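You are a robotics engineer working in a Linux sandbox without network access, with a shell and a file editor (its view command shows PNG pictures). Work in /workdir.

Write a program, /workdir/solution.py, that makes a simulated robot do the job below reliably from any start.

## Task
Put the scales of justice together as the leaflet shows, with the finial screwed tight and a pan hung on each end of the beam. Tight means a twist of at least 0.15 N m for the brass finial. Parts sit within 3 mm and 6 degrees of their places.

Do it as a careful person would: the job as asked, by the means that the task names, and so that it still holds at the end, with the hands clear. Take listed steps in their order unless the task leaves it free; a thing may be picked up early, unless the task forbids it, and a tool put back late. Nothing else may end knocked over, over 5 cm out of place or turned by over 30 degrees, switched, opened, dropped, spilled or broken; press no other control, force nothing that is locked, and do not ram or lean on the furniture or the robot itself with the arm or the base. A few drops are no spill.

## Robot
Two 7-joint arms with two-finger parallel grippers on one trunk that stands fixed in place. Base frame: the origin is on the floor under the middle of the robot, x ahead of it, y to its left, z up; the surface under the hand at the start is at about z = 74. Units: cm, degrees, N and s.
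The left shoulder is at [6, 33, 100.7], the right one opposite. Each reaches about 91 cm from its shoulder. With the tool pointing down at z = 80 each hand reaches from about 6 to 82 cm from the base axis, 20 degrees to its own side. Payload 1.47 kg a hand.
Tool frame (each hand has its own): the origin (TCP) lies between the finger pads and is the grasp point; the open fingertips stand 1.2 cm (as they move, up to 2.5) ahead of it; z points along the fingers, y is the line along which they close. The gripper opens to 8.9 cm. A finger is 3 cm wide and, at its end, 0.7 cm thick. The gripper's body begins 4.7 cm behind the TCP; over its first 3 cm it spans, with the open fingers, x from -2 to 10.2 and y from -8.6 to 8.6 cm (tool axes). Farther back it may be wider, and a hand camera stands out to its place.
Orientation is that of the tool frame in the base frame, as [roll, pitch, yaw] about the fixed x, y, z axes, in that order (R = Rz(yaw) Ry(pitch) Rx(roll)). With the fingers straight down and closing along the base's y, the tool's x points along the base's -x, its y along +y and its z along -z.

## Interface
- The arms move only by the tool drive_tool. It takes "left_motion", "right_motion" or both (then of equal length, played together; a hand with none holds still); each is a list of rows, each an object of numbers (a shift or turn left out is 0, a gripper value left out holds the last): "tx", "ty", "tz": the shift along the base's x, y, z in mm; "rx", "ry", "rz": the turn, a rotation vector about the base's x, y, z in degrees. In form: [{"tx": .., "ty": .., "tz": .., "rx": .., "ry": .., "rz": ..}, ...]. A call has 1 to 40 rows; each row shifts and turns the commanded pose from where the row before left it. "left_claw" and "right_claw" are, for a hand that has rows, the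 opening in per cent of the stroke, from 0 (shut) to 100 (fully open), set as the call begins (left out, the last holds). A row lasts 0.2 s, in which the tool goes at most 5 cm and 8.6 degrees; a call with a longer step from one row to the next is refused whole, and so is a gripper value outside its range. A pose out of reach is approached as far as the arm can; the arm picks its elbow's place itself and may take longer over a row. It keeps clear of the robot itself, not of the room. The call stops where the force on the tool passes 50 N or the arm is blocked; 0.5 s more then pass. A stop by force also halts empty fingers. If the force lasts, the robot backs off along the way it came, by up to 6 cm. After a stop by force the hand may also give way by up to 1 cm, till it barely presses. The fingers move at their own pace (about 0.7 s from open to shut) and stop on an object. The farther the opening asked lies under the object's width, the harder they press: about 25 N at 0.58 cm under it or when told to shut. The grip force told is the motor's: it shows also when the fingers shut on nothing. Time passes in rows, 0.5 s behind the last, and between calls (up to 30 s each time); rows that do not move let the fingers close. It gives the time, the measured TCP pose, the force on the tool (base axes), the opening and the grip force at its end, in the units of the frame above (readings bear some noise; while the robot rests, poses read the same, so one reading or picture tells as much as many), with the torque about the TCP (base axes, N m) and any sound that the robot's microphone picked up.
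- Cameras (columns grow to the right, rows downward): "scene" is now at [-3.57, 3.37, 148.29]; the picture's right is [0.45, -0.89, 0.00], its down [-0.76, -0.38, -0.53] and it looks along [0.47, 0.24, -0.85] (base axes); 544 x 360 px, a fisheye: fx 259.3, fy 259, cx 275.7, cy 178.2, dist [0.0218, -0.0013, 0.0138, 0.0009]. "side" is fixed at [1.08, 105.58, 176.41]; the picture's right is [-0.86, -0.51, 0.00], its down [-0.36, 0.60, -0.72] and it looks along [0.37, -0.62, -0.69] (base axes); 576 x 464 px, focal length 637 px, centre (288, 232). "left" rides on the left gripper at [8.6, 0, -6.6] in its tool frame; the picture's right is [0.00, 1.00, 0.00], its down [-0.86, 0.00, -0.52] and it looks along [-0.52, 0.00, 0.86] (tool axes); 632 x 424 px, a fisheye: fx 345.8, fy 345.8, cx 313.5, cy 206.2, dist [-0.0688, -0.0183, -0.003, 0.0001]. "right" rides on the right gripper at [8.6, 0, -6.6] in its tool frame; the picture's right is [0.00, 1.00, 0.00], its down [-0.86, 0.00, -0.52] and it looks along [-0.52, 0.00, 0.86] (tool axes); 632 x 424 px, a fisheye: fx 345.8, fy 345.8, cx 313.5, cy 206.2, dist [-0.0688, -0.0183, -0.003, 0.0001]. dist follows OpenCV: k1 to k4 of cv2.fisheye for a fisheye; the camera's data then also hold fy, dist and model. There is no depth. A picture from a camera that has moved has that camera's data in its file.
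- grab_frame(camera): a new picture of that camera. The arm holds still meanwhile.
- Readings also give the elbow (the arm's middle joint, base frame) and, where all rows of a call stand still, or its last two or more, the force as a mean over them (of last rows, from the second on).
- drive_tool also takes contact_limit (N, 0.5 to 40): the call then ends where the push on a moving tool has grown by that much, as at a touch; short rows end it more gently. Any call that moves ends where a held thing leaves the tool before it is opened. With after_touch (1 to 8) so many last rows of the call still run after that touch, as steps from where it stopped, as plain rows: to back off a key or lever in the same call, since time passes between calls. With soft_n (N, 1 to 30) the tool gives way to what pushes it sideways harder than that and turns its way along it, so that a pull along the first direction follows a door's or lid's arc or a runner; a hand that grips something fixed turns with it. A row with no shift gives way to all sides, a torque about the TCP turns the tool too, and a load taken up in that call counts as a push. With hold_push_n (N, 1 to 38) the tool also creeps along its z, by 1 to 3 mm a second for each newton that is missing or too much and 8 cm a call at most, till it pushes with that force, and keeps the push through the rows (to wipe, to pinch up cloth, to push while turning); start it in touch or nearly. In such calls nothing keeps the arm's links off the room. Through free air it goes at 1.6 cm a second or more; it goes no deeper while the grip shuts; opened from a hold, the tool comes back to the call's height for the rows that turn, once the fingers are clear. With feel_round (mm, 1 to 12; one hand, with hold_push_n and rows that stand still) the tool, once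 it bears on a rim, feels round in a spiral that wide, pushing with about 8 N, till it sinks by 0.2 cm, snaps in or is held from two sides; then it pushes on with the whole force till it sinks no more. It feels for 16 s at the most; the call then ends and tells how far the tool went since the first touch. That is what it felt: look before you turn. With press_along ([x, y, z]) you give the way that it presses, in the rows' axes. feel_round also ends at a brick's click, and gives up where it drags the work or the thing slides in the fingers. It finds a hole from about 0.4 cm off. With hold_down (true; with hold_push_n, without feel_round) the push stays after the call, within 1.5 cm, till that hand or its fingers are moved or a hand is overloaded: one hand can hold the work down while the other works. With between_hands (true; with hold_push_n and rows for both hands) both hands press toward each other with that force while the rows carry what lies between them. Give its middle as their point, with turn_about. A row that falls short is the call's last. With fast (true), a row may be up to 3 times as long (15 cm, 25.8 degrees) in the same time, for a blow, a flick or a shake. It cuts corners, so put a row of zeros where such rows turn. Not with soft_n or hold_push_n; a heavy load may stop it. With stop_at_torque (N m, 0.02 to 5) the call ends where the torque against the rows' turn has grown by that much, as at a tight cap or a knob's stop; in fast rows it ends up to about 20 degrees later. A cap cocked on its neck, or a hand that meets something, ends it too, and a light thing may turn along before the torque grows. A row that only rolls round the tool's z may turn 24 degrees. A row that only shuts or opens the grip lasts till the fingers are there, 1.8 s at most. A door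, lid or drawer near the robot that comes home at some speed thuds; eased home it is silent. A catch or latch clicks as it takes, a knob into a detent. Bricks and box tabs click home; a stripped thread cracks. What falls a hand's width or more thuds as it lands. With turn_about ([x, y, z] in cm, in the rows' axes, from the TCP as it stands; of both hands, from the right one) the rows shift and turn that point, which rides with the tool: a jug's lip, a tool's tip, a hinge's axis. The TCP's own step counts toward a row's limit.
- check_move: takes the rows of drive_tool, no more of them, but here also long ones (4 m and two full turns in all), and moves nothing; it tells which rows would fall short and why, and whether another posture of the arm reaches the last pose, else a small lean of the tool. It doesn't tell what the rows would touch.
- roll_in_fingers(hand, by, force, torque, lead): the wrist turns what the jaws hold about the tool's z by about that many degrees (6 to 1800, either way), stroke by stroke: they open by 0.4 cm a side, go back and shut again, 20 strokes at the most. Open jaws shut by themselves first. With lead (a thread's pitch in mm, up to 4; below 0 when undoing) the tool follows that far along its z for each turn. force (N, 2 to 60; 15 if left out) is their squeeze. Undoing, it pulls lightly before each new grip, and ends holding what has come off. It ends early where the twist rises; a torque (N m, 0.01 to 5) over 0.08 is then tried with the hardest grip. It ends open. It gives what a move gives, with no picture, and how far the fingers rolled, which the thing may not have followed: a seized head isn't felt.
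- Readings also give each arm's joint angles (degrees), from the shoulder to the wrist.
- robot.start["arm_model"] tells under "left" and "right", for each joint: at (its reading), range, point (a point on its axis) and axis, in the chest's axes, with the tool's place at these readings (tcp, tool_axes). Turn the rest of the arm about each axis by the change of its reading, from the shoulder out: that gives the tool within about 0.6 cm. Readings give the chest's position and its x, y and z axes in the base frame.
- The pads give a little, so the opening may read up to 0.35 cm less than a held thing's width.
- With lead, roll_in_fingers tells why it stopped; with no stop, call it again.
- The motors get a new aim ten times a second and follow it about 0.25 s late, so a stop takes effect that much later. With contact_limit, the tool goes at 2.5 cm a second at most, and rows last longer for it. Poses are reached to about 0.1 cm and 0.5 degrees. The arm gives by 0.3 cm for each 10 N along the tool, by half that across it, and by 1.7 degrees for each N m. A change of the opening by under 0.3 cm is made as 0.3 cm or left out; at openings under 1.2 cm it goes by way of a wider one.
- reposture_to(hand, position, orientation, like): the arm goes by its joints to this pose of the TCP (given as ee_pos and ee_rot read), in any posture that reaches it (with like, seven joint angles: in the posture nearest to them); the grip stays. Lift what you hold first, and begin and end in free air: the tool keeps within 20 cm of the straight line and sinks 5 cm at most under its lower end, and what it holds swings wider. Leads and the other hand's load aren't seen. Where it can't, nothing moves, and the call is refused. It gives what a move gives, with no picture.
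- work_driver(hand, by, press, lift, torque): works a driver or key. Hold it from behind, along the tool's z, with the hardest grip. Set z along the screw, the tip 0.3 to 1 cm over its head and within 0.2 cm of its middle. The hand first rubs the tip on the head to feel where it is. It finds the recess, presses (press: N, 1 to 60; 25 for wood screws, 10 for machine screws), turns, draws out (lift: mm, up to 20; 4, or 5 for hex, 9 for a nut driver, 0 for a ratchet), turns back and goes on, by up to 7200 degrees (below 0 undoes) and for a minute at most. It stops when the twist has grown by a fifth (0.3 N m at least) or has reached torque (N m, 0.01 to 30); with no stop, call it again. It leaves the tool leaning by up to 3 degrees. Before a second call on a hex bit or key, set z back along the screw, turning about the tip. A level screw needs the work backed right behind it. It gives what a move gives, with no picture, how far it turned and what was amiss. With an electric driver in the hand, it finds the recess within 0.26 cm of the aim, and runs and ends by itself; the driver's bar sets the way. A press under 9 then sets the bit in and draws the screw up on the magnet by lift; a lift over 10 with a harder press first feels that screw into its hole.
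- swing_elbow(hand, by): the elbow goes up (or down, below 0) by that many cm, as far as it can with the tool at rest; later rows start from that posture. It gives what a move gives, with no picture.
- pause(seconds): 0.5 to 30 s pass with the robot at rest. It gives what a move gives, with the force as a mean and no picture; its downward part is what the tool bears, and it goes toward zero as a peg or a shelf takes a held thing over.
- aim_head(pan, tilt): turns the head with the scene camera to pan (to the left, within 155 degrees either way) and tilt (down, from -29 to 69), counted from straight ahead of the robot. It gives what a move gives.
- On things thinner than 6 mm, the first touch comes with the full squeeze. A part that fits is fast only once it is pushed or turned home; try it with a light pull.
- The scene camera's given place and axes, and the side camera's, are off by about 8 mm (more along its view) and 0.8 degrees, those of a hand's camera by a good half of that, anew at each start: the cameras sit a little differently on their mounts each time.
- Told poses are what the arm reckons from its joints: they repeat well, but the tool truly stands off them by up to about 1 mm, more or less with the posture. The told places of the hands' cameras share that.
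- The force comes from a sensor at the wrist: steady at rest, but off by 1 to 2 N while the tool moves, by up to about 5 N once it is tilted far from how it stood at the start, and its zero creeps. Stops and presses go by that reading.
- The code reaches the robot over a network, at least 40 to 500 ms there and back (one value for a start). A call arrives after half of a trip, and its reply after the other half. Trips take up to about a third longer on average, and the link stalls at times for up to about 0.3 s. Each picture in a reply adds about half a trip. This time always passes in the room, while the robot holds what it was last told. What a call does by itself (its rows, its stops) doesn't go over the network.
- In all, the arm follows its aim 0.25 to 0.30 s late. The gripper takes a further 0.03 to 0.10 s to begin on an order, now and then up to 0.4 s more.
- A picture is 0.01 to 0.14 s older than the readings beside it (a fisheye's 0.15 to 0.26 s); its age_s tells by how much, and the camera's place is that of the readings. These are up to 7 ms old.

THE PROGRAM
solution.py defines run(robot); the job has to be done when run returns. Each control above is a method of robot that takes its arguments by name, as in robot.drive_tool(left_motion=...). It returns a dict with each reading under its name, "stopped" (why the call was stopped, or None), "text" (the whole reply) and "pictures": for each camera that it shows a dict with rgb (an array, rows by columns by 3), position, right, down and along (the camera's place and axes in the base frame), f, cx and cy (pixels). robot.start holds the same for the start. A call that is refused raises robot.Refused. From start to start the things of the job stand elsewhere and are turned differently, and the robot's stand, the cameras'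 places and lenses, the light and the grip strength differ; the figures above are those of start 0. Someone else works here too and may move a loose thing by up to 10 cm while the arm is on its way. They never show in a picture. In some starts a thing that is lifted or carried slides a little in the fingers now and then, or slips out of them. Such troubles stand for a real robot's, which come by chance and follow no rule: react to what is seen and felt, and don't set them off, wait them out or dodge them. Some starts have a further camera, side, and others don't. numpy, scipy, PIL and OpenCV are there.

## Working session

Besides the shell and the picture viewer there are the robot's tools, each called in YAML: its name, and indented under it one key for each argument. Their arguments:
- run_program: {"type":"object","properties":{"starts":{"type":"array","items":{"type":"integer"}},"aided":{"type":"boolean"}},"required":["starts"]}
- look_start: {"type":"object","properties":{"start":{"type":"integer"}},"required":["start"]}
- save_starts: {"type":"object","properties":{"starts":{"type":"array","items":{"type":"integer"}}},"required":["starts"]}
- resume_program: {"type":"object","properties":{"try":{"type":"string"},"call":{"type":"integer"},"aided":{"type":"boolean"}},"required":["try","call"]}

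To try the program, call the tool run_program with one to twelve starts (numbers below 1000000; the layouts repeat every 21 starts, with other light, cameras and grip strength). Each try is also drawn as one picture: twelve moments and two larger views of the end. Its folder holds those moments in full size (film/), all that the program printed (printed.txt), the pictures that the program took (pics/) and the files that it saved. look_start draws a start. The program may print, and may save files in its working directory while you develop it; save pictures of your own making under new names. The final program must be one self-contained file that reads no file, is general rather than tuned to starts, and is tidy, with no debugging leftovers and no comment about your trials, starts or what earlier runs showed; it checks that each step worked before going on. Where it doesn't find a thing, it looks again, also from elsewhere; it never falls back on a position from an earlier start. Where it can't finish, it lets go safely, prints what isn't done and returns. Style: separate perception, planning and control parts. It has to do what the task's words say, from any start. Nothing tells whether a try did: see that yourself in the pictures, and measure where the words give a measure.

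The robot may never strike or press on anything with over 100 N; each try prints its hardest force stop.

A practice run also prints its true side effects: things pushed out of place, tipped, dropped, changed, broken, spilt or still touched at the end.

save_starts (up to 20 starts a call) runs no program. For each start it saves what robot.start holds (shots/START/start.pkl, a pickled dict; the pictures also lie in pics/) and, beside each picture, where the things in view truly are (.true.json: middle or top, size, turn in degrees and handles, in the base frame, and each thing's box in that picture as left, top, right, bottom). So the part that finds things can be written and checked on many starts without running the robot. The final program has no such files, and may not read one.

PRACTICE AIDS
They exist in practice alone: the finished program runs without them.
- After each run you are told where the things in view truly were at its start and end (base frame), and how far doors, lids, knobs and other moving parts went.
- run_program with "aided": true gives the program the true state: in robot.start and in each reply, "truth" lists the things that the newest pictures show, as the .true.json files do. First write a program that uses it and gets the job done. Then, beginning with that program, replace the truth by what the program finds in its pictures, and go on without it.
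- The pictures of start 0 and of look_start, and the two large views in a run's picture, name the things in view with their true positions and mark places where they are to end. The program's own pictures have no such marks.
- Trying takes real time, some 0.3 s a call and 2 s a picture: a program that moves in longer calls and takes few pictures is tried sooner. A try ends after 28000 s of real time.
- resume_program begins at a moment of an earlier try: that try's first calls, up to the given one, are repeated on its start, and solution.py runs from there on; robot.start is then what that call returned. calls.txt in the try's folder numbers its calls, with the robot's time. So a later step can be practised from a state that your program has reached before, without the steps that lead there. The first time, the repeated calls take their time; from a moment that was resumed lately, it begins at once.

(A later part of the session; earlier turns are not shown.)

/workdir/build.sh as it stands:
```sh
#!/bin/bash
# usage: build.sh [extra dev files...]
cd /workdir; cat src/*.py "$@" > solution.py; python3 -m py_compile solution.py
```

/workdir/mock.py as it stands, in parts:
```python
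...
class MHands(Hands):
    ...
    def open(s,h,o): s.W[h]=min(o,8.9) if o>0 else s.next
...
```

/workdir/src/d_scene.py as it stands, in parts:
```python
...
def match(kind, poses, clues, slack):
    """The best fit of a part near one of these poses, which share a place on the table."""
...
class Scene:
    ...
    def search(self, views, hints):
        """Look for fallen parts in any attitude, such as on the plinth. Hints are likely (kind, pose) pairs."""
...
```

```bash
cd /workdir && nproc; for s in 1 2 3; do (timeout 560 python mock.py "range($s-1,21,3)" "seed=5,drops=3,moves=2" > mk$s.txt 2>&1 &) ; done; sleep 200; cat mk?.txt | cut -c1-330; ./build.sh log.py
```

```text
2
0 {'seed': 5, 'drops': 3, 'moves': 2} 169s picks 14 | FALLS pan [54.   7.3 76.3] lean 107 | the pan has left the fingers | MOVED pan [68.4 61.5 78.3] | the pan has moved | MOVED pan [75.6 56.1 78.3] | the pan has moved | FALLS pan [59.4 31.6 76.3] lean 107 | the pan has left the fingers | FALLS pan [54.5 -7.3 76.3] lean 107 | th
1 {'seed': 5, 'drops': 3, 'moves': 2} 56s picks 9 | MOVED finial [58.  -4.2 75.2] | the finial has moved | MOVED finial [ 61.2 -12.6  75.2] | the finial has moved | The scales are put together.
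4 {'seed': 5, 'drops': 3, 'moves': 2} 41s picks 7 | MOVED column [80.6 32.4 79.5] | the column has moved | The scales are put together.
7 {'seed': 5, 'drops': 3, 'moves': 2} 49s picks 11 | MOVED plinth [69.3 10.7 82.2] | the plinth has moved | MOVED beam [50.7 12.3 75.2] | the beam has moved | FALLS finial [72.5 38.1 75.9] lean 0 | the finial has left the fingers | FALLS finial [74.2 33.8 75.2] lean 90 | the finial has left the fingers | FALLS finial [39.5  6.7 
2 {'seed': 5, 'drops': 3, 'moves': 2} 56s picks 12 | MOVED column [71.8 48.7 79.5] | the column has moved | FALLS beam [ 66.5 -15.3  74.7] lean 121 | the beam has left the fingers | MOVED beam [71.3 -7.8 74.7] | the beam has moved | FALLS beam [73.6 -5.1 74.7] lean 121 | the beam has left the fingers | FALLS finial [51.   5.2 75
5 {'seed': 5, 'drops': 3, 'moves': 2} 71s picks 10 | FALLS column [69.9  6.8 79.5] lean 180 | the column has left the fingers | MOVED beam [62.3  2.9 75.2] | the beam has moved | The scales are put together.
8 {'seed': 5, 'drops': 3, 'moves': 2} 57s picks 8 | FALLS column [81.7 15.7 79.5] lean 180 | the column has left the fingers | FALLS column [49.3  8.2 79.5] lean 0 | the column has left the fingers | The scales are put together.
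```

run_program:
  starts: [91,95,93]
  aided: true

```text
start 91: the program ran to its end; ended at 611 s after 230 calls; force stops 0; side effects: none; picture: runs/033_start91/film.png
truly, at the start (base frame, cm): marble plinth middle [70.0, 1.7, 82.2], turned 91.0 degrees; reeded column middle [76.5, 22.6, 79.5], turned -10.0 degrees; balance beam middle [44.3, 5.9, 75.2], turned -154.0 degrees; hanging pan middle [54.1, 31.8, 78.3], turned -88.0 degrees; hanging pan middle [47.4, -10.6, 78.3], turned -79.0 degrees; brass finial middle [68.2, 37.8, 75.2], turned 127.0 degrees
truly, at the end (base frame, cm): marble plinth middle [67.0, 1.7, 82.2], turned 91.0 degrees; reeded column middle [67.0, 1.6, 82.5], turned -9.0 degrees; balance beam middle [67.0, 1.6, 89.2], turned 91.0 degrees; hanging pan middle [67.2, -6.9, 85.8], turned 92.0 degrees; hanging pan middle [66.9, 10.1, 85.8], turned -90.0 degrees; brass finial middle [67.0, 1.7, 90.9], turned 131.0 degrees
pan DROP | The scales are put together.
VERDICT OK [0.11 1.  ]

start 95: the program ran to its end; ended at 1450 s after 532 calls; force stops 0; side effects: sj pan1 on the floor; picture: runs/033_start95/film.png
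truly, at the start (base frame, cm): marble plinth middle [64.3, 18.4, 82.2], turned 158.0 degrees; reeded column middle [43.7, 28.6, 79.5], turned 103.0 degrees; balance beam middle [63.5, -17.8, 75.2], turned -148.0 degrees; hanging pan middle [73.5, 30.8, 78.3], turned 97.0 degrees; hanging pan middle [79.2, 4.1, 78.3], turned -95.0 degrees; brass finial middle [73.1, 42.7, 75.2], turned 90.0 degrees
truly, at the end (base frame, cm): marble plinth middle [64.1, 18.7, 82.2], turned 159.0 degrees; reeded column middle [64.1, 18.7, 82.5], turned 92.0 degrees; balance beam middle [64.1, 18.7, 89.2], turned 161.0 degrees; hanging pan middle [56.0, 21.5, 85.8], turned 159.0 degrees; hanging pan middle [99.4, -30.9, 2.2], turned 55.0 degrees; brass finial middle [64.1, 18.7, 90.9], turned 32.0 degrees
finial DROP | pan DROP | pan DROP | not found: pan | not found: pan | not found: pan | not found: pan | Not done: pan, inspection
VERDICT FAIL [ 99.52 106.  ]

start 93: the program ran to its end; ended at 875 s after 307 calls; force stops 0; side effects: none; picture: runs/033_start93/film.png
truly, at the start (base frame, cm): marble plinth middle [56.6, 5.9, 82.2], turned -1.0 degrees; reeded column middle [55.9, 17.3, 79.5], turned 136.0 degrees; balance beam middle [69.5, -7.7, 75.2], turned -81.0 degrees; hanging pan middle [48.5, 30.1, 78.3], turned 147.0 degrees; hanging pan middle [58.3, -15.9, 78.3], turned 143.0 degrees; brass finial middle [39.8, 24.6, 75.2], turned 14.0 degrees
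truly, at the end (base frame, cm): marble plinth middle [56.6, 5.9, 82.2], turned -1.0 degrees; reeded column middle [56.7, 6.0, 82.5], turned 135.0 degrees; balance beam middle [56.7, 6.0, 89.2], turned -2.0 degrees; hanging pan middle [48.2, 6.2, 85.8], turned -1.0 degrees; hanging pan middle [65.2, 5.7, 85.8], turned -1.0 degrees; brass finial middle [56.6, 5.9, 90.9], turned 19.0 degrees
finial DROP | finial DROP | pan DROP | pan DROP | The scales are put together.
VERDICT OK [0.18 1.  ]
```

```bash
cd /workdir && grep -n "has left" runs/033_start95/out.txt; awk '/pan has left/{c++} c>=1' runs/033_start95/out.txt | grep -v "_fitted\|route\|view " | head -90 | cut -c1-260
```

```text
152:the finial has left the fingers
350:the pan has left the fingers
406:the pan has left the fingers
the pan has left the fingers
   #244 t=746 drive {'left_motion': 1, 'left_claw': 100.0} -> p[64.23, -7.36, 90.3] r[-178.9, -24.3, -3.5] F[0.1, 1.4, -0.1] T-0.08 w8.87 J[36, 37, 2, 82, -23, 43, 49] 
   #245 t=750 drive {'left_motion': 19} -> p[57.93, 39.94, 103.0] r[-179.9, -35.1, 0.2] F[0.5, 1.8, -0.2] T-0.14 w8.87 J[-1, -12, -7, 134, 8, 24, -14] 
   #248 t=756 drive {'left_motion': 15} -> p[58.05, 24.05, 103.0] r[179.8, -15.2, 90.1] F[-0.3, -0.6, 0.6] T0.0 w8.87 J[10, 13, 7, 91, -16, 81, 110] 
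   #251 t=764 drive {'left_motion': 27} -> p[57.98, 32.0, 103.05] r[-179.9, -14.8, -90.1] F[0.1, -0.3, 0.2] T0.0 w8.87 J[-18, 9, 14, 97, 13, 76, -98] 
   #254 t=770 drive {'left_motion': 15} -> p[43.94, 52.09, 108.05] r[-180.0, -0.4, 0.0] F[-0.3, -0.3, 0.2] T0.01 w8.87 J[-28, -11, 2, 110, 0, 80, -27] 
   #255 t=771 repos {'hand': 'left', 'position': [44.0, 52.0, 108.0]} -> p[43.99, 51.95, 108.02] r[180.0, 0.2, -0.1] F[-0.2, -0.3, 0.6] T0.01 w8.87 J[-28, -10, 2, 109, 0, 81, -27] 
   #256 t=775 drive {'right_motion': 17} -> p[58.01, -7.99, 102.98] r[-179.8, -35.0, -0.2] F[-0.2, -1.4, -0.9] T0.12 w8.87 J[2, 0, 27, 119, -30, 34, 51] 
   #259 t=780 drive {'right_motion': 12} -> p[58.07, -5.97, 103.08] r[-179.9, -12.2, -70.1] F[-0.5, -1.2, 0.4] T0.04 w8.87 J[16, 26, 23, 74, -21, 86, 109] 
   #262 t=788 drive {'right_motion': 27} -> p[58.0, -5.97, 102.96] r[179.7, -14.8, 110.1] F[-0.5, -0.2, -0.7] T-0.02 w8.87 J[-22, 33, 61, 81, -15, 78, -73] 
  survey (5.0s) plinth [64.15 18.61 73.97] yaw 159.9 lean 0.0; pan [73.91  1.74 77.47] yaw 179.3 lean 106.6; leaflet [88.5   7.   73.97] yaw 6.0 lean 0.0 cal [-0.1  -0.06  0.88 -0.   -0.    0.01  0.46  0.44  0.28  0.   -0.   -0.   73.97]
  choose (0.1s) None
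  drag (24.9s) pan cost 1.1 left w6.75 tool [74.14  2.57 78.42] tilt 17 -> table [58.91 -7.26 77.47] yaw 179.3 lean 106.6
   #265 t=824 drive {'right_motion': 18} -> p[43.93, -51.95, 107.96] r[180.0, -0.1, -0.1] F[-0.4, -0.6, -0.5] T0.0 w8.87 J[-60, -13, 30, 110, 6, 81, -32] 
   #266 t=826 repos {'hand': 'right', 'position': [44.0, -52.0, 108.0]} -> p[44.04, -52.03, 108.01] r[179.9, 0.0, 0.1] F[-0.5, -0.5, -0.5] T0.0 w8.87 J[-26, -10, 0, 110, 0, 81, -26] 
   #267 t=827 drive {'left_motion': 1, 'left_claw': 91.6} -> p[44.02, 51.99, 108.0] r[180.0, 0.2, -0.1] F[-0.3, -0.3, 0.3] T0.0 w8.19 J[-28, -10, 2, 109, 0, 81, -27] 
   #268 t=833 drive {'left_motion': 23} -> p[72.38, 4.18, 86.01] r[162.6, 2.1, 54.2] F[0.2, 0.7, 0.4] T-0.02 w8.19 J[15, 46, 11, 74, -2, 44, 77] 
   #271 t=836 drive {'left_motion': 1} -> p[72.59, 4.07, 85.02] r[162.9, 2.2, 54.2] F[-0.5, 0.9, -0.1] T-0.01 w8.19 J[15, 47, 11, 73, -2, 44, 77] 
   #272 t=840 drive {'left_motion': 16, 'contact_limit': 6.0} -> p[74.16, 2.7, 78.37] r[162.8, 2.2, 54.2] F[0.1, 0.5, 0.5] T-0.01 w8.19 J[17, 58, 10, 66, -2, 41, 77] 
   #273 t=842 drive {'left_motion': 1, 'left_claw': 0.0} -> p[74.17, 2.7, 78.41] r[162.8, 2.2, 54.2] F[0.2, 0.7, 0.6] T-0.02 w6.49 J[17, 58, 10, 66, -2, 40, 77] 
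   #274 t=848 drive {'left_motion': 25} -> p[59.11, -6.4, 78.39] r[162.7, 2.2, 54.2] F[0.1, 0.4, 0.1] T-0.01 w6.49 J[29, 40, 8, 98, -6, 25, 94] 
   #275 t=849 drive {'left_motion': 1} -> p[59.13, -6.39, 78.39] r[162.7, 2.2, 54.2] F[0.0, 0.4, 0.2] T-0.01 w6.49 J[29, 40, 8, 98, -6, 25, 94] 
   #276 t=850 drive {'left_motion': 1, 'left_claw': 91.6} -> p[59.03, -6.41, 78.38] r[162.7, 2.2, 54.2] F[0.1, 0.5, 0.0] T-0.01 w8.16 J[30, 40, 8, 98, -6, 25, 94] 
   #277 t=853 drive {'left_motion': 10} -> p[57.2, -4.78, 86.0] r[162.7, 2.2, 54.2] F[0.2, 0.5, 0.1] T-0.02 w8.16 J[28, 28, 9, 104, -4, 31, 93] 
  choose (10.7s) pan cost 13.4 left w2.20 tool [64.94 -0.18 76.91] tilt 15 -> table [54.   44.   73.97] yaw 120.0 lean 0.0
   #280 t=867 drive {'left_motion': 1, 'left_claw': 40.4} -> p[57.2, -4.78, 86.01] r[162.7, 2.2, 54.2] F[0.1, 0.6, 0.2] T-0.02 w3.60 J[28, 28, 9, 104, -4, 31, 93] 
   #281 t=871 drive {'left_motion': 14} -> p[66.18, 1.34, 84.66] r[180.0, 14.3, 49.0] F[-0.2, -0.9, 0.5] T-0.01 w3.60 J[18, 56, 10, 53, 6, 75, 72] 
   #284 t=874 drive {'left_motion': 1} -> p[65.83, 1.03, 83.77] r[-179.8, 14.7, 49.6] F[0.2, -1.0, 0.7] T-0.02 w3.60 J[19, 56, 10, 55, 6, 74, 72] 
   #285 t=879 drive {'left_motion': 17, 'contact_limit': 6.0} -> p[64.63, -0.31, 76.86] r[-179.6, 14.7, 49.6] F[-0.1, -0.8, 0.4] T-0.01 w3.60 J[19, 59, 12, 60, 4, 65, 73] 
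   #286 t=880 drive {'left_motion': 1, 'left_claw': 0.0} -> p[64.65, -0.32, 76.92] r[-179.7, 14.7, 49.6] F[0.0, -0.9, 0.2] T-0.01 w2.21 J[19, 59, 12, 60, 4, 65, 73] 
   #287 t=889 drive {'left_motion': 36} -> p[49.1, 9.58, 94.59] r[127.2, 9.9, -21.0] F[0.8, -1.2, 0.2] T-0.15 w0.00 J[-21, 21, 32, 109, 40, 77, -23] left joints allow a turn about the tool's z of: [220.0, -200.0] | heard: thud | stopped in row 17 (left hand): 
the pan has left the fingers
   #288 t=891 drive {'left_motion': 1, 'left_claw': 100.0} -> p[49.09, 9.57, 94.6] r[127.3, 10.1, -21.0] F[0.9, -1.0, 0.6] T-0.15 w8.87 J[-21, 21, 32, 108, 40, 77, -22] 
   #289 t=895 drive {'left_motion': 15} -> p[57.99, 40.01, 103.03] r[180.0, -35.3, -0.1] F[0.2, 1.9, 0.3] T-0.16 w8.87 J[-28, -13, 19, 134, 21, 25, -25] 
   #292 t=901 drive {'left_motion': 16} -> p[58.01, 24.05, 102.93] r[179.7, -14.8, 90.0] F[-0.5, -0.7, 0.6] T-0.01 w8.87 J[-14, 15, 35, 91, -23, 82, 115] 
   #295 t=909 drive {'left_motion': 27} -> p[58.05, 32.03, 103.01] r[-179.8, -15.0, -90.2] F[0.0, 0.0, 0.3] T0.02 w8.87 J[-57, 15, 59, 97, 2, 74, -90] 
   #298 t=914 drive {'left_motion': 15} -> p[43.99, 52.07, 107.98] r[180.0, -0.1, -0.2] F[-0.4, -0.4, 0.2] T0.01 w8.87 J[-71, -14, 39, 110, 9, 82, -35] 
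   #299 t=916 repos {'hand': 'left', 'position': [44.0, 52.0, 108.0]} -> p[43.97, 52.0, 107.96] r[-179.9, -0.1, 0.0] F[-0.5, -0.3, 0.5] T0.02 w8.87 J[-27, -11, 0, 110, 0, 81, -27] 
   #300 t=921 drive {'right_motion': 17} -> p[57.98, -7.95, 102.94] r[-180.0, -35.0, 0.1] F[0.0, -0.8, -1.1] T0.07 w8.87 J[-2, 0, 31, 119, -30, 34, 51] 
   #303 t=926 drive {'right_motion': 12} -> p[57.99, -6.04, 103.02] r[-180.0, -12.0, -70.1] F[-0.6, -0.6, -0.4] T0.02 w8.87 J[12, 27, 29, 74, -24, 86, 111] 
   #306 t=935 drive {'right_motion': 27} -> p[58.01, -6.04, 103.0] r[179.7, -14.9, 110.3] F[-0.4, -0.1, -1.0] T-0.02 w8.87 J[-25, 36, 67, 81, -19, 79, -71] 
  survey (4.4s) plinth [64.14 18.63 73.97] yaw 159.9 lean 0.0; leaflet [88.5   7.   73.97] yaw 6.0 lean 0.0 cal [-0.1  -0.06  0.88 -0.   -0.    0.01  0.46  0.44  0.28  0.   -0.   -0.   73.97]
   #309 t=945 drive {'right_motion': 18} -> p[44.02, -52.04, 107.95] r[179.9, -0.2, -0.2] F[-0.6, -0.5, -0.9] T0.0 w8.87 J[-65, -13, 34, 110, 7, 81, -33] 
   #310 t=948 repos {'hand': 'right', 'position': [44.0, -52.0, 108.0]} -> p[44.01, -52.05, 107.97] r[179.8, -0.2, -0.1] F[-0.8, -0.6, -0.4] T0.0 w8.87 J[-26, -11, -1, 110, 0, 80, -26] 
   #311 t=951 drive {'right_motion': 10} -> p[43.94, -25.92, 104.07] r[-179.8, -14.8, -19.9] F[-0.7, -0.7, -0.6] T0.02 w8.87 J[-14, -31, 23, 135, 6, 60, 26] 
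   #314 t=955 drive {'right_motion': 9} -> p[64.02, -27.96, 102.99] r[-179.9, -24.6, -59.8] F[-0.8, -1.0, -0.1] T0.08 w8.87 J[-16, 16, 34, 93, -35, 71, 88] 
   #317 t=962 drive {'right_motion': 18} -> p[63.93, 2.07, 102.97] r[179.9, -24.9, 50.2] F[-0.1, -0.2, -1.4] T0.0 w8.87 J[-16, 37, 62, 84, -31, 54, -3] 
   #320 t=968 drive {'right_motion': 20} -> p[43.95, -51.94, 108.02] r[-180.0, -0.2, 0.1] F[-0.9, -0.2, -0.9] T-0.01 w8.87 J[-68, -14, 36, 110, 8, 81, -34] 
   #321 t=970 repos {'hand': 'right', 'position': [44.0, -52.0, 108.0]} -> p[44.0, -52.01, 107.99] r[179.8, -0.1, 0.1] F[-0.9, -0.2, -0.3] T0.0 w8.87 J[-26, -11, 0, 110, 0, 81, -26] 
   #322 t=975 drive {'right_motion': 18} -> p[41.98, -2.02, 104.05] r[-179.6, -9.7, 59.9] F[-0.4, -0.7, -0.9] T-0.01 w8.87 J[7, -9, 30, 116, 10, 64, -27] 
   #325 t=981 drive {'right_motion': 18} -> p[43.95, -52.03, 108.0] r[-179.7, 0.1, -0.2] F[-0.5, -0.6, -0.6] T0.0 w8.87 J[-22, -10, -4, 109, -1, 81, -26] 
   #326 t=982 repos {'hand': 'right', 'position': [44.0, -52.0, 108.0]} -> p[43.99, -51.98, 108.0] r[-179.8, 0.2, -0.1] F[-0.4, -0.4, -0.7] T0.0 w8.87 J[-22, -10, -4, 109, -1, 81, -26] 
   #327 t=984 drive {'left_motion': 6} -> p[44.03, 48.03, 104.0] r[179.7, -14.8, 20.1] F[0.0, 0.4, 0.3] T0.0 w8.87 J[-28, -25, 5, 134, 4, 57, -4] 
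   #330 t=989 drive {'left_motion': 8} -> p[64.01, 49.97, 103.0] r[-180.0, -25.1, 59.8] F[-0.5, 0.3, 0.6] T-0.03 w8.87 J[-25, 13, 16, 98, -27, 56, 63] 
   #333 t=994 drive {'left_motion': 12} -> p[61.95, 16.02, 103.0] r[-179.7, -30.0, 0.0] F[0.4, 1.6, 0.0] T-0.11 w8.87 J[-12, 2, 31, 115, -19, 36, 32] 
   #336 t=999 drive {'left_motion': 11} -> p[41.95, 15.97, 104.03] r[-179.9, -9.9, -59.8] F[0.0, 0.4, 0.3] T0.0 w8.87 J[-1, -24, 20, 129, 16, 67, -48] 
  survey (9.0s) plinth [64.16 18.64 73.97] yaw 159.8 lean 0.0; leaflet [88.5   7.   73.97] yaw 6.0 lean 0.0 cal [-0.1  -0.06  0.88 -0.   -0.    0.01  0.46  0.44  0.28  0.   -0.   -0.   73.97]
   #339 t=1012 drive {'left_motion': 10} -> p[61.8, 32.46, 100.2] r[179.9, -29.9, -80.1] F[0.7, 0.3, 0.0] T-0.06 w8.87 J[-12, 15, 2, 96, 31, 72, -102] 
   #342 t=1017 drive {'left_motion': 11} -> p[51.0, 23.46, 100.07] r[179.8, -29.9, -19.8] F[0.6, 1.6, 0.0] T-0.1 w8.87 J[-2, -22, 13, 144, 19, 29, -24] 
   #345 t=1022 drive {'left_motion': 12} -> p[53.43, 9.63, 100.18] r[-179.9, -30.0, 40.0] F[-0.1, 0.5, 0.2] T-0.02 w8.87 J[-6, 7, 45, 110, -38, 64, 96] 
  search (4.1s) plinth [64.16 18.64 73.97] yaw 159.8 lean 0.0 perched False fit 0.76
not found: pan
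   #348 t=1032 drive {'left_motion': 16} -> p[43.99, 52.05, 107.99] r[-179.8, -0.2, 0.1] F[-0.1, -0.1, 0.5] T0.01 w8.87 J[-40, -11, 12, 110, 2, 80, -28] 
   #349 t=1034 repos {'hand': 'left', 'position': [44.0, 52.0, 108.0]} -> p[44.01, 52.04, 108.0] r[-179.7, -0.1, 0.1] F[-0.3, -0.2, 0.5] T0.01 w8.87 J[-28, -11, 1, 110, 0, 81, -27] 
   #350 t=1036 drive {'left_motion': 8} -> p[57.99, 39.94, 102.98] r[179.9, -34.8, -0.2] F[0.3, 1.6, -0.3] T-0.13 w8.87 J[-18, -12, 9, 133, 16, 25, -21] 
   #353 t=1042 drive {'left_motion': 16} -> p[58.04, 23.98, 102.99] r[179.6, -15.0, 90.2] F[-0.5, -0.5, 0.5] T-0.01 w8.87 J[-3, 13, 22, 91, -19, 82, 113] 
   #356 t=1050 drive {'left_motion': 27} -> p[58.02, 31.96, 102.97] r[179.9, -15.2, -90.1] F[0.2, -0.2, 0.5] T0.01 w8.87 J[-36, 10, 34, 97, 10, 75, -95] 
   #359 t=1056 drive {'left_motion': 15} -> p[43.95, 51.99, 108.01] r[179.8, -0.2, -0.3] F[-0.3, -0.4, 0.5] T0.02 w8.87 J[-47, -11, 18, 110, 4, 81, -30] 
   #360 t=1057 repos {'hand': 'left', 'position': [44.0, 52.0, 108.0]} -> p[44.05, 52.01, 108.01] r[179.8, -0.1, 0.1] F[-0.1, -0.6, 0.5] T0.01 w8.87 J[-27, -10, 0, 110, 0, 81, -27] 
   #361 t=1061 drive {'right_motion': 17} -> p[57.99, -7.92, 103.01] r[179.7, -35.4, 0.2] F[-0.4, -1.5, -1.0] T0.13 w8.87 J[2, 0, 27, 119, -31, 34, 51] 
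   #364 t=1066 drive {'right_motion': 12} -> p[58.01, -6.05, 103.01] r[179.7, -12.4, -69.8] F[-0.8, -1.2, -0.4] T0.04 w8.87 J[13, 27, 27, 74, -24, 87, 110] 
   #367 t=1074 drive {'right_motion': 27} -> p[57.96, -5.94, 103.05] r[179.8, -15.1, 110.1] F[-0.7, -0.3, -1.0] T-0.03 w8.87 J[-24, 36, 66, 81, -18, 79, -71] 
  survey (4.0s) plinth [64.15 18.62 73.97] yaw 159.8 lean 0.0; leaflet [88.5   7.   73.97] yaw 6.0 lean 0.0 cal [-0.1  -0.06  0.88 -0.   -0.    0.01  0.46  0.44  0.28  0.   -0.   -0.   73.97]
   #370 t=1085 drive {'right_motion': 18} -> p[44.02, -52.06, 108.03] r[179.8, -0.1, 0.0] F[-0.9, -1.0, -0.7] T0.0 w8.87 J[-66, -13, 34, 110, 7, 81, -33] 
   #371 t=1086 repos {'hand': 'right', 'position': [44.0, -52.0, 108.0]} -> p[44.0, -52.01, 108.03] r[-179.8, 0.1, 0.0] F[-1.0, -0.7, -0.7] T0.0 w8.87 J[-26, -10, 0, 109, 0, 81, -27] 
   #372 t=1089 drive {'right_motion': 10} -> p[43.94, -26.04, 103.92] r[179.7, -15.3, -20.1] F[-0.7, -1.5, -0.8] T0.06 w8.87 J[-14, -31, 24, 136, 6, 60, 26] 
   #375 t=1094 drive {'right_motion': 9} -> p[64.04, -28.0, 102.96] r[-179.8, -25.0, -60.2] F[-0.8, -1.2, -0.2] T0.09 w8.87 J[-16, 17, 35, 93, -36, 71, 89] 
   #378 t=1100 drive {'right_motion': 18} -> p[64.0, 2.0, 102.99] r[179.4, -25.0, 50.2] F[-0.3, -1.1, -1.5] T0.03 w8.87 J[-16, 36, 62, 85, -32, 53, -2] 
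   #381 t=1107 drive {'right_motion': 20} -> p[43.99, -51.97, 108.02] r[179.8, -0.2, 0.1] F[-0.8, -0.9, -0.7] T-0.01 w8.87 J[-72, -14, 39, 110, 9, 81, -34] 
   #382 t=1109 repos {'hand': 'right', 'position': [44.0, -52.0, 108.0]} -> p[43.98, -51.99, 108.0] r[-179.9, 0.3, -0.1] F[-0.8, -1.2, -0.4] T0.0 w8.87 J[-26, -10, -1, 109, 0, 81, -26] 
   #383 t=1113 drive {'right_motion': 18} -> p[41.99, -2.01, 103.99] r[-180.0, -10.5, 60.2] F[-0.6, -0.9, -1.0] T0.0 w8.87 J[7, -10, 30, 117, 10, 62, -27] 
   #386 t=1119 drive {'right_motion': 18} -> p[44.03, -52.01, 108.01] r[-180.0, -0.1, 0.2] F[-0.6, -1.0, -0.6] T0.0 w8.87 J[-22, -10, -4, 110, -1, 81, -26] 
   #387 t=1120 repos {'hand': 'right', 'position': [44.0, -52.0, 108.0]} -> p[44.03, -51.98, 108.0] r[179.9, -0.1, 0.3] F[-0.7, -0.7, -0.6] T0.0 w8.87 J[-22, -10, -4, 110, -1, 81, -26] 
   #388 t=1122 drive {'left_motion': 6} -> p[43.95, 48.02, 104.0] r[-179.8, -14.8, 19.9] F[-0.3, 0.4, 0.3] T-0.01 w8.87 J[-28, -25, 5, 134, 3, 57, -4] 
   #391 t=1127 drive {'left_motion': 8} -> p[64.04, 49.95, 102.98] r[-179.7, -24.9, 59.7] F[-0.5, 0.1, 0.7] T-0.03 w8.87 J[-25, 13, 17, 97, -28, 57, 63] 
   #394 t=1132 drive {'left_motion': 12} -> p[61.99, 16.01, 102.96] r[180.0, -30.0, -0.1] F[0.0, 1.6, -0.1] T-0.11 w8.87 J[-12, 2, 31, 115, -18, 36, 31] 
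   #397 t=1137 drive {'left_motion': 11} -> p[41.98, 16.02, 104.0] r[-179.7, -10.0, -60.2] F[0.1, -0.2, 0.0] T0.01 w8.87 J[-1, -24, 20, 129, 16, 67, -48] 
  survey (9.0s) plinth [64.16 18.63 73.97] yaw 159.7 lean 0.0; leaflet [88.5   7.   73.97] yaw 6.0 lean 0.0 cal [-0.1  -0.06  0.88 -0.   -0.    0.01  0.46  0.44  0.28  0.   -0.   -0.   73.97]
   #400 t=1150 drive {'left_motion': 10} -> p[61.74, 32.43, 100.18] r[180.0, -29.9, -79.9] F[0.5, 0.1, -0.2] T-0.03 w8.87 J[-12, 15, 1, 96, 31, 72, -102] 
   #403 t=1155 drive {'left_motion': 11} -> p[50.97, 23.42, 100.09] r[179.8, -29.8, -20.0] F[0.6, 1.6, -0.3] T-0.12 w8.87 J[-2, -22, 13, 144, 19, 29, -24] 
```

View /workdir/runs/033_start95/film.png

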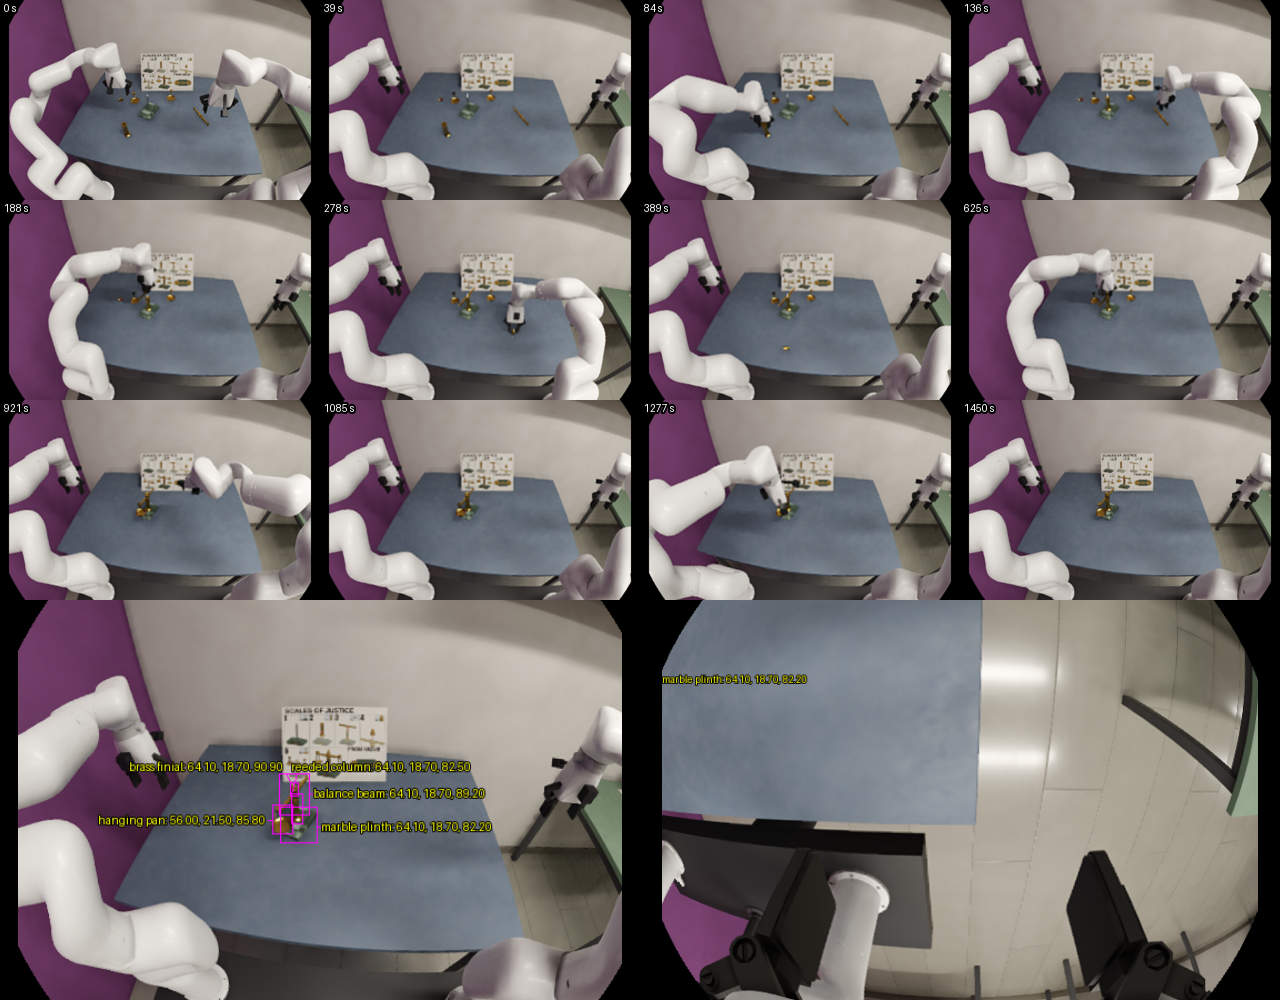

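```bash
cd /workdir && cat mk?.txt | grep -c "put together"; cat mk?.txt | grep -v "put together" | cut -c1-600; cat > drops.py <<'E'
import glob,re,numpy as np
rows=[]
for f in sorted(glob.glob('runs/*/out.txt')):
    L=open(f).read().split('\n')
    for i,l in enumerate(L):
        m=re.match(r'the (\w+) has left the fingers',l)
        if not m: continue
        k=m.group(1); j=i
        while not L[j].startswith('   #'): j-=1
        p=re.search(r'-> p\[([^\]]*)\]',L[j]); p=np.array(eval(p.group(1))); row=re.search(r'stopped in row (\d+)',L[j]); n=re.search(r"motion': (\d+)",L[j])
        where=None
        before=[np.array(list(map(float,x.split()))) for b in L[:i][::-1] if b.startswith('  survey') for x in re.findall(k+r' \[([^\]]*)\]',b)][:2] if k=='pan' else []
        for l2 in L[i+1:]:
            if l2.startswith(('  survey','  search')):
                c=[(np.array(list(map(float,x.split()))),float(le)) for x,le in re.findall(k+r' \[([^\]]*)\] yaw \S+ lean ([\d.]+)',l2)]
                c=[x for x in c if not(x[1]<1 and any(np.linalg.norm(x[0]-b)<1 for b in before))]
                if c: where=min(c,key=lambda x:np.linalg.norm(x[0]-p)); 
            if l2.startswith(('  choose','not found','Not done')): break
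        rows.append((k,p[2]-74,f[5:-8],p,row and row.group(1),n and n.group(1),where))
for k,h,f,p,r,n,w in sorted(rows,key=lambda r:r[:2]):
    print('%-7s h%5.1f %-12s at %s row %s/%s -> %s'%(k,h,f,p[:2].round(),r,n,'LOST' if w is None else '%5.1f cm %s lean %.0f'%(np.linalg.norm((w[0]-p)[:2]),w[0].round(),w[1])))
E
python drops.py
```

```text
19
beam    h 10.9 025_start54  at [70. 12.] row 4/12 ->   0.1 cm [70. 12. 74.] lean 0
beam    h 11.6 022_start36  at [78. -6.] row 4/25 ->   0.6 cm [78. -6. 74.] lean 0
beam    h 13.3 026_start58  at [67. -3.] row 5/22 ->   4.0 cm [67. -7. 75.] lean 90
beam    h 13.5 023_start36  at [78. -6.] row 5/25 ->   1.2 cm [77. -6. 75.] lean 90
beam    h 14.3 026_start58  at [70. -7.] row 5/27 ->   0.3 cm [70. -8. 75.] lean 90
beam    h 15.1 030_start41  at [45.  5.] row 5/14 ->   0.2 cm [45.  5. 74.] lean 0
beam    h 15.3 030_start63  at [47. 17.] row 5/18 ->   1.4 cm [47. 18. 75.] lean 90
beam    h 15.4 025_start47  at [67. -5.] row 5/19 ->   1.1 cm [66. -6. 74.] lean 0
beam    h 15.5 026_start58  at [ 58. -11.] row 7/19 ->   5.0 cm [ 63. -12.  75.] lean 90
beam    h 16.3 026_start58  at [66. -7.] row 8/21 ->   6.2 cm [72. -6. 75.] lean 90
beam    h 17.8 030_start78  at [42.  4.] row 6/18 ->   0.7 cm [42.  5. 74.] lean 0
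beam    h 17.8 023_start36  at [69. 12.] row None/1 ->   0.9 cm [69. 12. 88.] lean 1
beam    h 18.7 030_start41  at [46.  8.] row 7/14 ->   2.9 cm [45.  5. 74.] lean 0
beam    h 20.7 030_start54  at [70. 13.] row 7/12 ->   1.2 cm [70. 12. 74.] lean 0
beam    h 21.1 023_start22  at [60. 16.] row 20/27 ->   1.7 cm [60. 14. 74.] lean 0
beam    h 21.8 025_start47  at [69. -1.] row 9/19 ->   5.4 cm [66. -6. 74.] lean 0
beam    h 22.0 020_start21  at [49. 25.] row 8/18 ->   3.9 cm [48. 22. 75.] lean 90
beam    h 22.1 026_start48  at [69. -3.] row 9/18 ->   3.0 cm [72. -3. 75.] lean 90
beam    h 22.1 026_start35  at [ 56. -12.] row 9/17 ->   6.8 cm [ 54. -18.  74.] lean 4
beam    h 22.9 023_start36  at [47.  4.] row 8/16 ->   5.1 cm [41.  4. 74.] lean 0
beam    h 31.5 030_start57  at [53. 45.] row 5/17 ->   6.6 cm [47. 47. 74.] lean 0
column  h  9.5 024_start39  at [46. -8.] row 10/12 ->   6.0 cm [40. -7. 76.] lean 92
column  h 13.6 023_start36  at [75. 33.] row 5/21 ->   4.9 cm [70. 31. 76.] lean 92
column  h 14.5 025_start48  at [46.  2.] row 12/28 ->  11.7 cm [44. 13. 76.] lean 92
column  h 16.4 025_start48  at [44. 11.] row 14/26 ->  13.2 cm [42. 24. 76.] lean 92
column  h 16.7 030_start48  at [46. 25.] row 5/28 ->   0.4 cm [46. 24. 74.] lean 0
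column  h 16.8 026_start57  at [48.  4.] row 9/25 ->   7.6 cm [46. -3. 76.] lean 92
column  h 17.9 030_start33  at [57.  9.] row 6/28 ->   0.1 cm [57.  9. 74.] lean 0
column  h 18.8 026_start58  at [45. -4.] row None/1 ->   0.2 cm [45. -4. 77.] lean 0
column  h 18.8 025_start35  at [54. 12.] row None/1 ->   0.5 cm [53. 12. 77.] lean 0
column  h 21.8 026_start35  at [72. 26.] row 5/15 ->   0.8 cm [73. 26. 74.] lean 0
column  h 22.7 026_start58  at [66. 30.] row 5/19 ->   3.5 cm [68. 27. 76.] lean 92
column  h 23.6 023_start36  at [71. 24.] row 5/11 ->   6.6 cm [70. 31. 76.] lean 92
column  h 25.5 025_start35  at [71. 26.] row 6/15 ->   5.9 cm [76. 29. 76.] lean 92
column  h 27.6 027_start66  at [72. 13.] row 6/16 ->   5.4 cm [77. 14. 76.] lean 92
column  h 28.7 026_start57  at [71. 24.] row 7/11 ->   6.9 cm [77. 27. 76.] lean 92
column  h 29.5 027_start63  at [76. 30.] row 7/17 ->   5.6 cm [79. 35. 76.] lean 92
column  h 29.7 030_start84  at [76. 30.] row 14/25 ->   8.0 cm [75. 38. 76.] lean 92
column  h 29.9 024_start39  at [68.  5.] row 16/16 ->   8.0 cm [70. 13. 76.] lean 92
column  h 30.3 027_start66  at [56.  7.] row 10/18 ->  10.6 cm [53. -3. 76.] lean 92
column  h 31.0 025_start48  at [52. 11.] row 10/16 ->   9.4 cm [47.  3. 76.] lean 92
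column  h 31.2 025_start48  at [60. 22.] row 11/13 ->  10.5 cm [57. 32. 76.] lean 92
finial  h  4.2 026_start33  at [48.  7.] row None/5 ->   2.8 cm [51.  8. 74.] lean 0
finial  h  5.2 026_start63  at [52. -4.] row 21/21 ->   2.4 cm [53. -2. 74.] lean 0
finial  h  5.5 024_start41  at [49. -7.] row 26/26 ->   7.5 cm [47.  1. 75.] lean 90
finial  h  6.3 026_start48  at [ 46. -16.] row 23/23 ->  10.9 cm [ 57. -15.  75.] lean 90
finial  h  6.5 024_start38  at [51. 31.] row 6/22 ->   5.3 cm [55. 34. 75.] lean 90
finial  h  8.4 030_start41  at [43.  7.] row 5/30 ->   0.3 cm [43.  7. 74.] lean 0
finial  h  8.9 033_start93  at [58. 20.] row 6/32 ->   2.4 cm [56. 19. 75.] lean 90
finial  h  9.6 030_start33  at [47. 18.] row 6/31 ->   3.2 cm [47. 15. 75.] lean 90
finial  h  9.7 033_start93  at [38. 24.] row 6/28 ->   7.8 cm [44. 19. 75.] lean 90
finial  h  9.8 026_start56  at [ 48. -16.] row 19/21 ->  27.1 cm [ 70. -33.  75.] lean 92
finial  h  9.8 025_start54  at [48.  8.] row 23/25 ->  13.9 cm [48. -6. 74.] lean 0
finial  h 10.3 025_start35  at [ 45. -11.] row 38/40 ->  27.8 cm [ 22. -27.  75.] lean 90
finial  h 11.4 030_start41  at [43.  7.] row 7/30 ->   0.2 cm [43.  7. 74.] lean 0
finial  h 11.9 030_start84  at [66. 37.] row 8/38 ->   0.7 cm [66. 36. 75.] lean 90
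finial  h 12.8 026_start33  at [34. 13.] row 5/25 ->   2.9 cm [32. 15. 75.] lean 90
finial  h 12.8 025_start33  at [47.  8.] row 23/26 ->  32.7 cm [ 40. -24.  75.] lean 90
finial  h 13.1 026_start61  at [ 51. -12.] row 5/22 ->   2.8 cm [ 48. -13.  75.] lean 90
finial  h 13.1 026_start57  at [57.  7.] row 5/18 ->   5.7 cm [63. 10. 75.] lean 90
finial  h 13.2 026_start63  at [55. -4.] row 5/22 ->   3.0 cm [52. -4. 75.] lean 90
finial  h 13.5 024_start38  at [55. 46.] row 5/27 ->   4.9 cm [59. 43. 75.] lean 90
finial  h 13.5 027_start66  at [49. -3.] row 18/21 ->  15.7 cm [ 61. -14.  75.] lean 90
finial  h 13.7 022_start36  at [42.  8.] row 15/18 ->  13.5 cm [54.  2. 75.] lean 90
finial  h 13.7 026_start63  at [50.  5.] row 10/20 ->  13.6 cm [50. 18. 75.] lean 90
finial  h 13.7 022_start36  at [43.  7.] row 9/12 ->   2.6 cm [45.  5. 75.] lean 90
finial  h 13.7 026_start63  at [51. 32.] row 9/30 ->  21.7 cm [38. 15. 75.] lean 90
finial  h 13.7 024_start41  at [67. 33.] row 9/27 ->  12.3 cm [57. 40. 75.] lean 90
finial  h 13.8 024_start35  at [ 57. -16.] row 5/20 ->   7.6 cm [ 50. -12.  75.] lean 90
finial  h 14.1 030_start57  at [46.  7.] row 17/27 ->  11.5 cm [43. 18. 75.] lean 90
finial  h 14.2 026_start63  at [55. -8.] row 9/15 ->  11.6 cm [65. -2. 75.] lean 90
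finial  h 14.3 030_start41  at [46.  3.] row 40/40 ->   5.0 cm [43.  7. 74.] lean 0
finial  h 14.3 023_start21  at [44. 20.] row 14/18 ->  20.4 cm [62. 30. 75.] lean 90
finial  h 14.3 025_start54  at [47. 17.] row 8/26 ->  12.0 cm [54. 26. 75.] lean 90
finial  h 14.3 026_start56  at [ 65. -23.] row 8/13 ->   6.7 cm [ 67. -30.  74.] lean 0
finial  h 14.5 023_start30  at [58. 22.] row 6/27 ->  18.1 cm [55. 40. 75.] lean 90
finial  h 14.6 026_start63  at [51. -4.] row 7/27 ->  12.1 cm [42.  5. 75.] lean 90
finial  h 14.6 025_start48  at [ 43. -10.] row 21/28 ->  15.1 cm [ 43. -25.  75.] lean 90
finial  h 14.7 026_start33  at [47. 13.] row 17/23 ->  14.4 cm [34.  7. 75.] lean 90
finial  h 15.0 026_start33  at [49. 11.] row 13/23 ->  14.2 cm [42. 24. 75.] lean 90
finial  h 15.0 026_start57  at [47.  4.] row 8/22 ->   7.9 cm [54.  7. 75.] lean 90
finial  h 15.0 025_start48  at [ 30. -25.] row 14/30 -> LOST
finial  h 15.5 025_start35  at [ 46. -12.] row 5/15 ->   0.3 cm [ 46. -12.  74.] lean 0
finial  h 15.5 026_start33  at [50.  8.] row 5/15 ->   1.3 cm [49.  9. 74.] lean 0
finial  h 16.2 026_start63  at [53. -2.] row 6/15 ->   3.3 cm [56. -1. 75.] lean 90
finial  h 16.3 024_start38  at [50. -4.] row 6/19 ->   6.8 cm [47.  2. 74.] lean 0
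finial  h 16.7 024_start39  at [ 42. -12.] row 6/17 ->   2.9 cm [ 43. -10.  75.] lean 90
finial  h 17.9 025_start54  at [48. -6.] row 6/19 ->  10.8 cm [55.  2. 75.] lean 90
finial  h 19.4 026_start56  at [76. 13.] row 14/37 ->   4.9 cm [71. 14. 75.] lean 90
finial  h 20.1 026_start61  at [53. -2.] row 10/11 ->  10.2 cm [64. -0. 75.] lean 90
finial  h 20.7 030_start39  at [61.  9.] row 40/40 ->  11.9 cm [53.  1. 74.] lean 0
finial  h 21.0 033_start95  at [65. 11.] row 35/40 ->  30.1 cm [35. 16. 75.] lean 90
finial  h 21.1 024_start41  at [59.  4.] row 11/15 ->  11.3 cm [51. -4. 75.] lean 90
finial  h 21.2 026_start63  at [63.  5.] row 14/19 ->   2.6 cm [61.  4. 75.] lean 90
finial  h 21.3 025_start54  at [52. -2.] row 9/19 ->   5.9 cm [48. -6. 74.] lean 0
finial  h 21.5 023_start22  at [57.  1.] row 10/18 ->   5.9 cm [55. -5. 74.] lean 0
finial  h 21.7 026_start33  at [54. 10.] row 8/15 ->   4.1 cm [51.  8. 74.] lean 0
finial  h 21.7 026_start33  at [52. 11.] row 8/15 ->  20.9 cm [32. 15. 75.] lean 90
finial  h 24.0 024_start35  at [45. -9.] row 33/40 ->  18.0 cm [ 30. -19.  75.] lean 90
finial  h 24.8 026_start63  at [54. 15.] row 11/16 ->  20.7 cm [52. -5. 76.] lean 115
pan     h 10.1 026_start35  at [ 60. -16.] row 30/30 ->  15.4 cm [ 75. -12.  78.] lean 107
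pan     h 14.1 026_start58  at [65.  2.] row 27/36 ->  12.4 cm [53.  5. 77.] lean 107
pan     h 16.1 025_start47  at [54.  7.] row 14/17 ->   6.2 cm [58.  2. 74.] lean 0
pan     h 16.3 033_start95  at [64. -7.] row 9/15 ->  13.3 cm [74.  2. 77.] lean 107
pan     h 18.9 030_start35  at [68. -1.] row 4/9 -> LOST
pan     h 19.4 025_start39  at [72. 22.] row 5/10 -> LOST
pan     h 19.5 022_start21  at [59. 62.] row 4/27 -> LOST
pan     h 19.5 030_start41  at [65. 33.] row 4/18 -> LOST
pan     h 19.6 030_start57  at [54. 23.] row 5/19 -> LOST
pan     h 20.1 024_start41  at [72. -8.] row 7/16 ->   4.2 cm [ 68. -10.  74.] lean 0
pan     h 20.1 023_start30  at [45.  6.] row 8/10 ->   1.0 cm [44.  6. 74.] lean 0
pan     h 20.2 024_start39  at [75. 20.] row 6/10 ->   4.0 cm [72. 17. 77.] lean 89
pan     h 20.2 027_start66  at [58.  5.] row 12/24 ->   6.1 cm [55. -1. 74.] lean 0
pan     h 20.2 026_start35  at [73.  7.] row 6/13 ->   4.6 cm [78.  9. 77.] lean 84
pan     h 20.2 030_start63  at [62. 33.] row 16/16 ->   0.6 cm [63. 33. 74.] lean 0
pan     h 20.2 030_start63  at [63. 34.] row 5/31 -> LOST
pan     h 20.3 033_start91  at [67. 16.] row 12/12 ->   3.5 cm [69. 19. 74.] lean 0
pan     h 20.3 022_start21  at [63. 58.] row 6/24 ->  11.8 cm [59. 69. 78.] lean 107
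pan     h 20.3 026_start57  at [55. 17.] row 14/14 ->   0.3 cm [55. 17. 74.] lean 0
pan     h 20.4 025_start33  at [77. 33.] row 13/13 ->   1.5 cm [76. 32. 77.] lean 107
pan     h 20.6 033_start95  at [49. 10.] row 17/36 -> LOST
pan     h 20.9 026_start58  at [ 52. -24.] row 5/10 ->   6.1 cm [ 48. -29.  77.] lean 107
pan     h 20.9 026_start35  at [68. -1.] row 5/9 ->   6.1 cm [64. -6. 78.] lean 107
pan     h 21.0 022_start28  at [ 57. -16.] row 8/11 ->  15.6 cm [ 41. -15.  74.] lean 0
pan     h 21.2 030_start84  at [54.  4.] row 7/16 -> LOST
pan     h 21.2 030_start84  at [54. 12.] row 9/16 ->   2.3 cm [56. 13. 74.] lean 0
pan     h 21.3 033_start93  at [52. -7.] row 8/14 ->   6.0 cm [ 55. -12.  74.] lean 0
pan     h 21.4 023_start21  at [54.  6.] row 7/16 ->  12.4 cm [58. -6. 74.] lean 0
pan     h 21.4 033_start93  at [49. 28.] row 7/26 -> LOST
pan     h 21.6 025_start47  at [67. 40.] row 10/14 ->   3.1 cm [65. 38. 74.] lean 0
pan     h 21.7 030_start56  at [73. 12.] row 6/17 -> LOST
pan     h 21.7 022_start36  at [54. -3.] row 7/17 ->   8.8 cm [ 56. -12.  74.] lean 0
pan     h 21.8 030_start78  at [54.  4.] row 9/15 ->  11.2 cm [60. -5. 74.] lean 0
pan     h 21.9 026_start57  at [56.  3.] row 10/17 ->   3.4 cm [57. -1. 74.] lean 0
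pan     h 22.5 025_start46  at [54.  7.] row 10/14 ->   7.2 cm [47.  6. 74.] lean 0
pan     h 27.4 026_start61  at [50. 28.] row 10/17 ->  10.4 cm [57. 20. 74.] lean 0
pan     h 27.7 024_start39  at [ 58. -15.] row 10/17 ->  12.9 cm [52. -3. 74.] lean 0
pan     h 30.5 024_start33  at [72. 15.] row 15/24 ->   3.6 cm [70. 12. 74.] lean 0
```

```bash
cd /workdir && grep -h "drag (.*plinth cost" runs/*/out.txt | awk '{print $7}' | sort | uniq -c; grep -l "drag (.*plinth cost.*w0.45" runs/*/out.txt; grep -l "drag (.*plinth cost.*w2.45" runs/*/out.txt; cut -c1-3 mk?.txt | sort -n | tr '\n' ' '; grep -n "ROUND" src/*.py | head -20
```

```text
     17 w1.00
     15 w2.45
runs/022_start21/out.txt
runs/024_start39/out.txt
0 { 1 { 2 { 3 { 4 { 5 { 6 { 7 { 8 { 9 { 10  11  12  13  14  16  17  19  20  src/b_shapes.py:185:ROUND = ("column", "finial")
src/b_shapes.py:190:    return turn(Z, np.arange(0, 360, 15 if kind in ROUND else 180))
src/d_scene.py:48:        spin = FIXED if self.kind in ROUND and abs(self.pose[2, 2]) > 0.9 else 0.2
src/g_planner.py:186:            for attitude, yaws in RESTS[kind][:2 if kind in ROUND else 1]:
src/i_job.py:81:        rolls = self.scene.held and self.scene.held.kind in ROUND
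src/i_job.py:304:                if kind not in ROUND:
```

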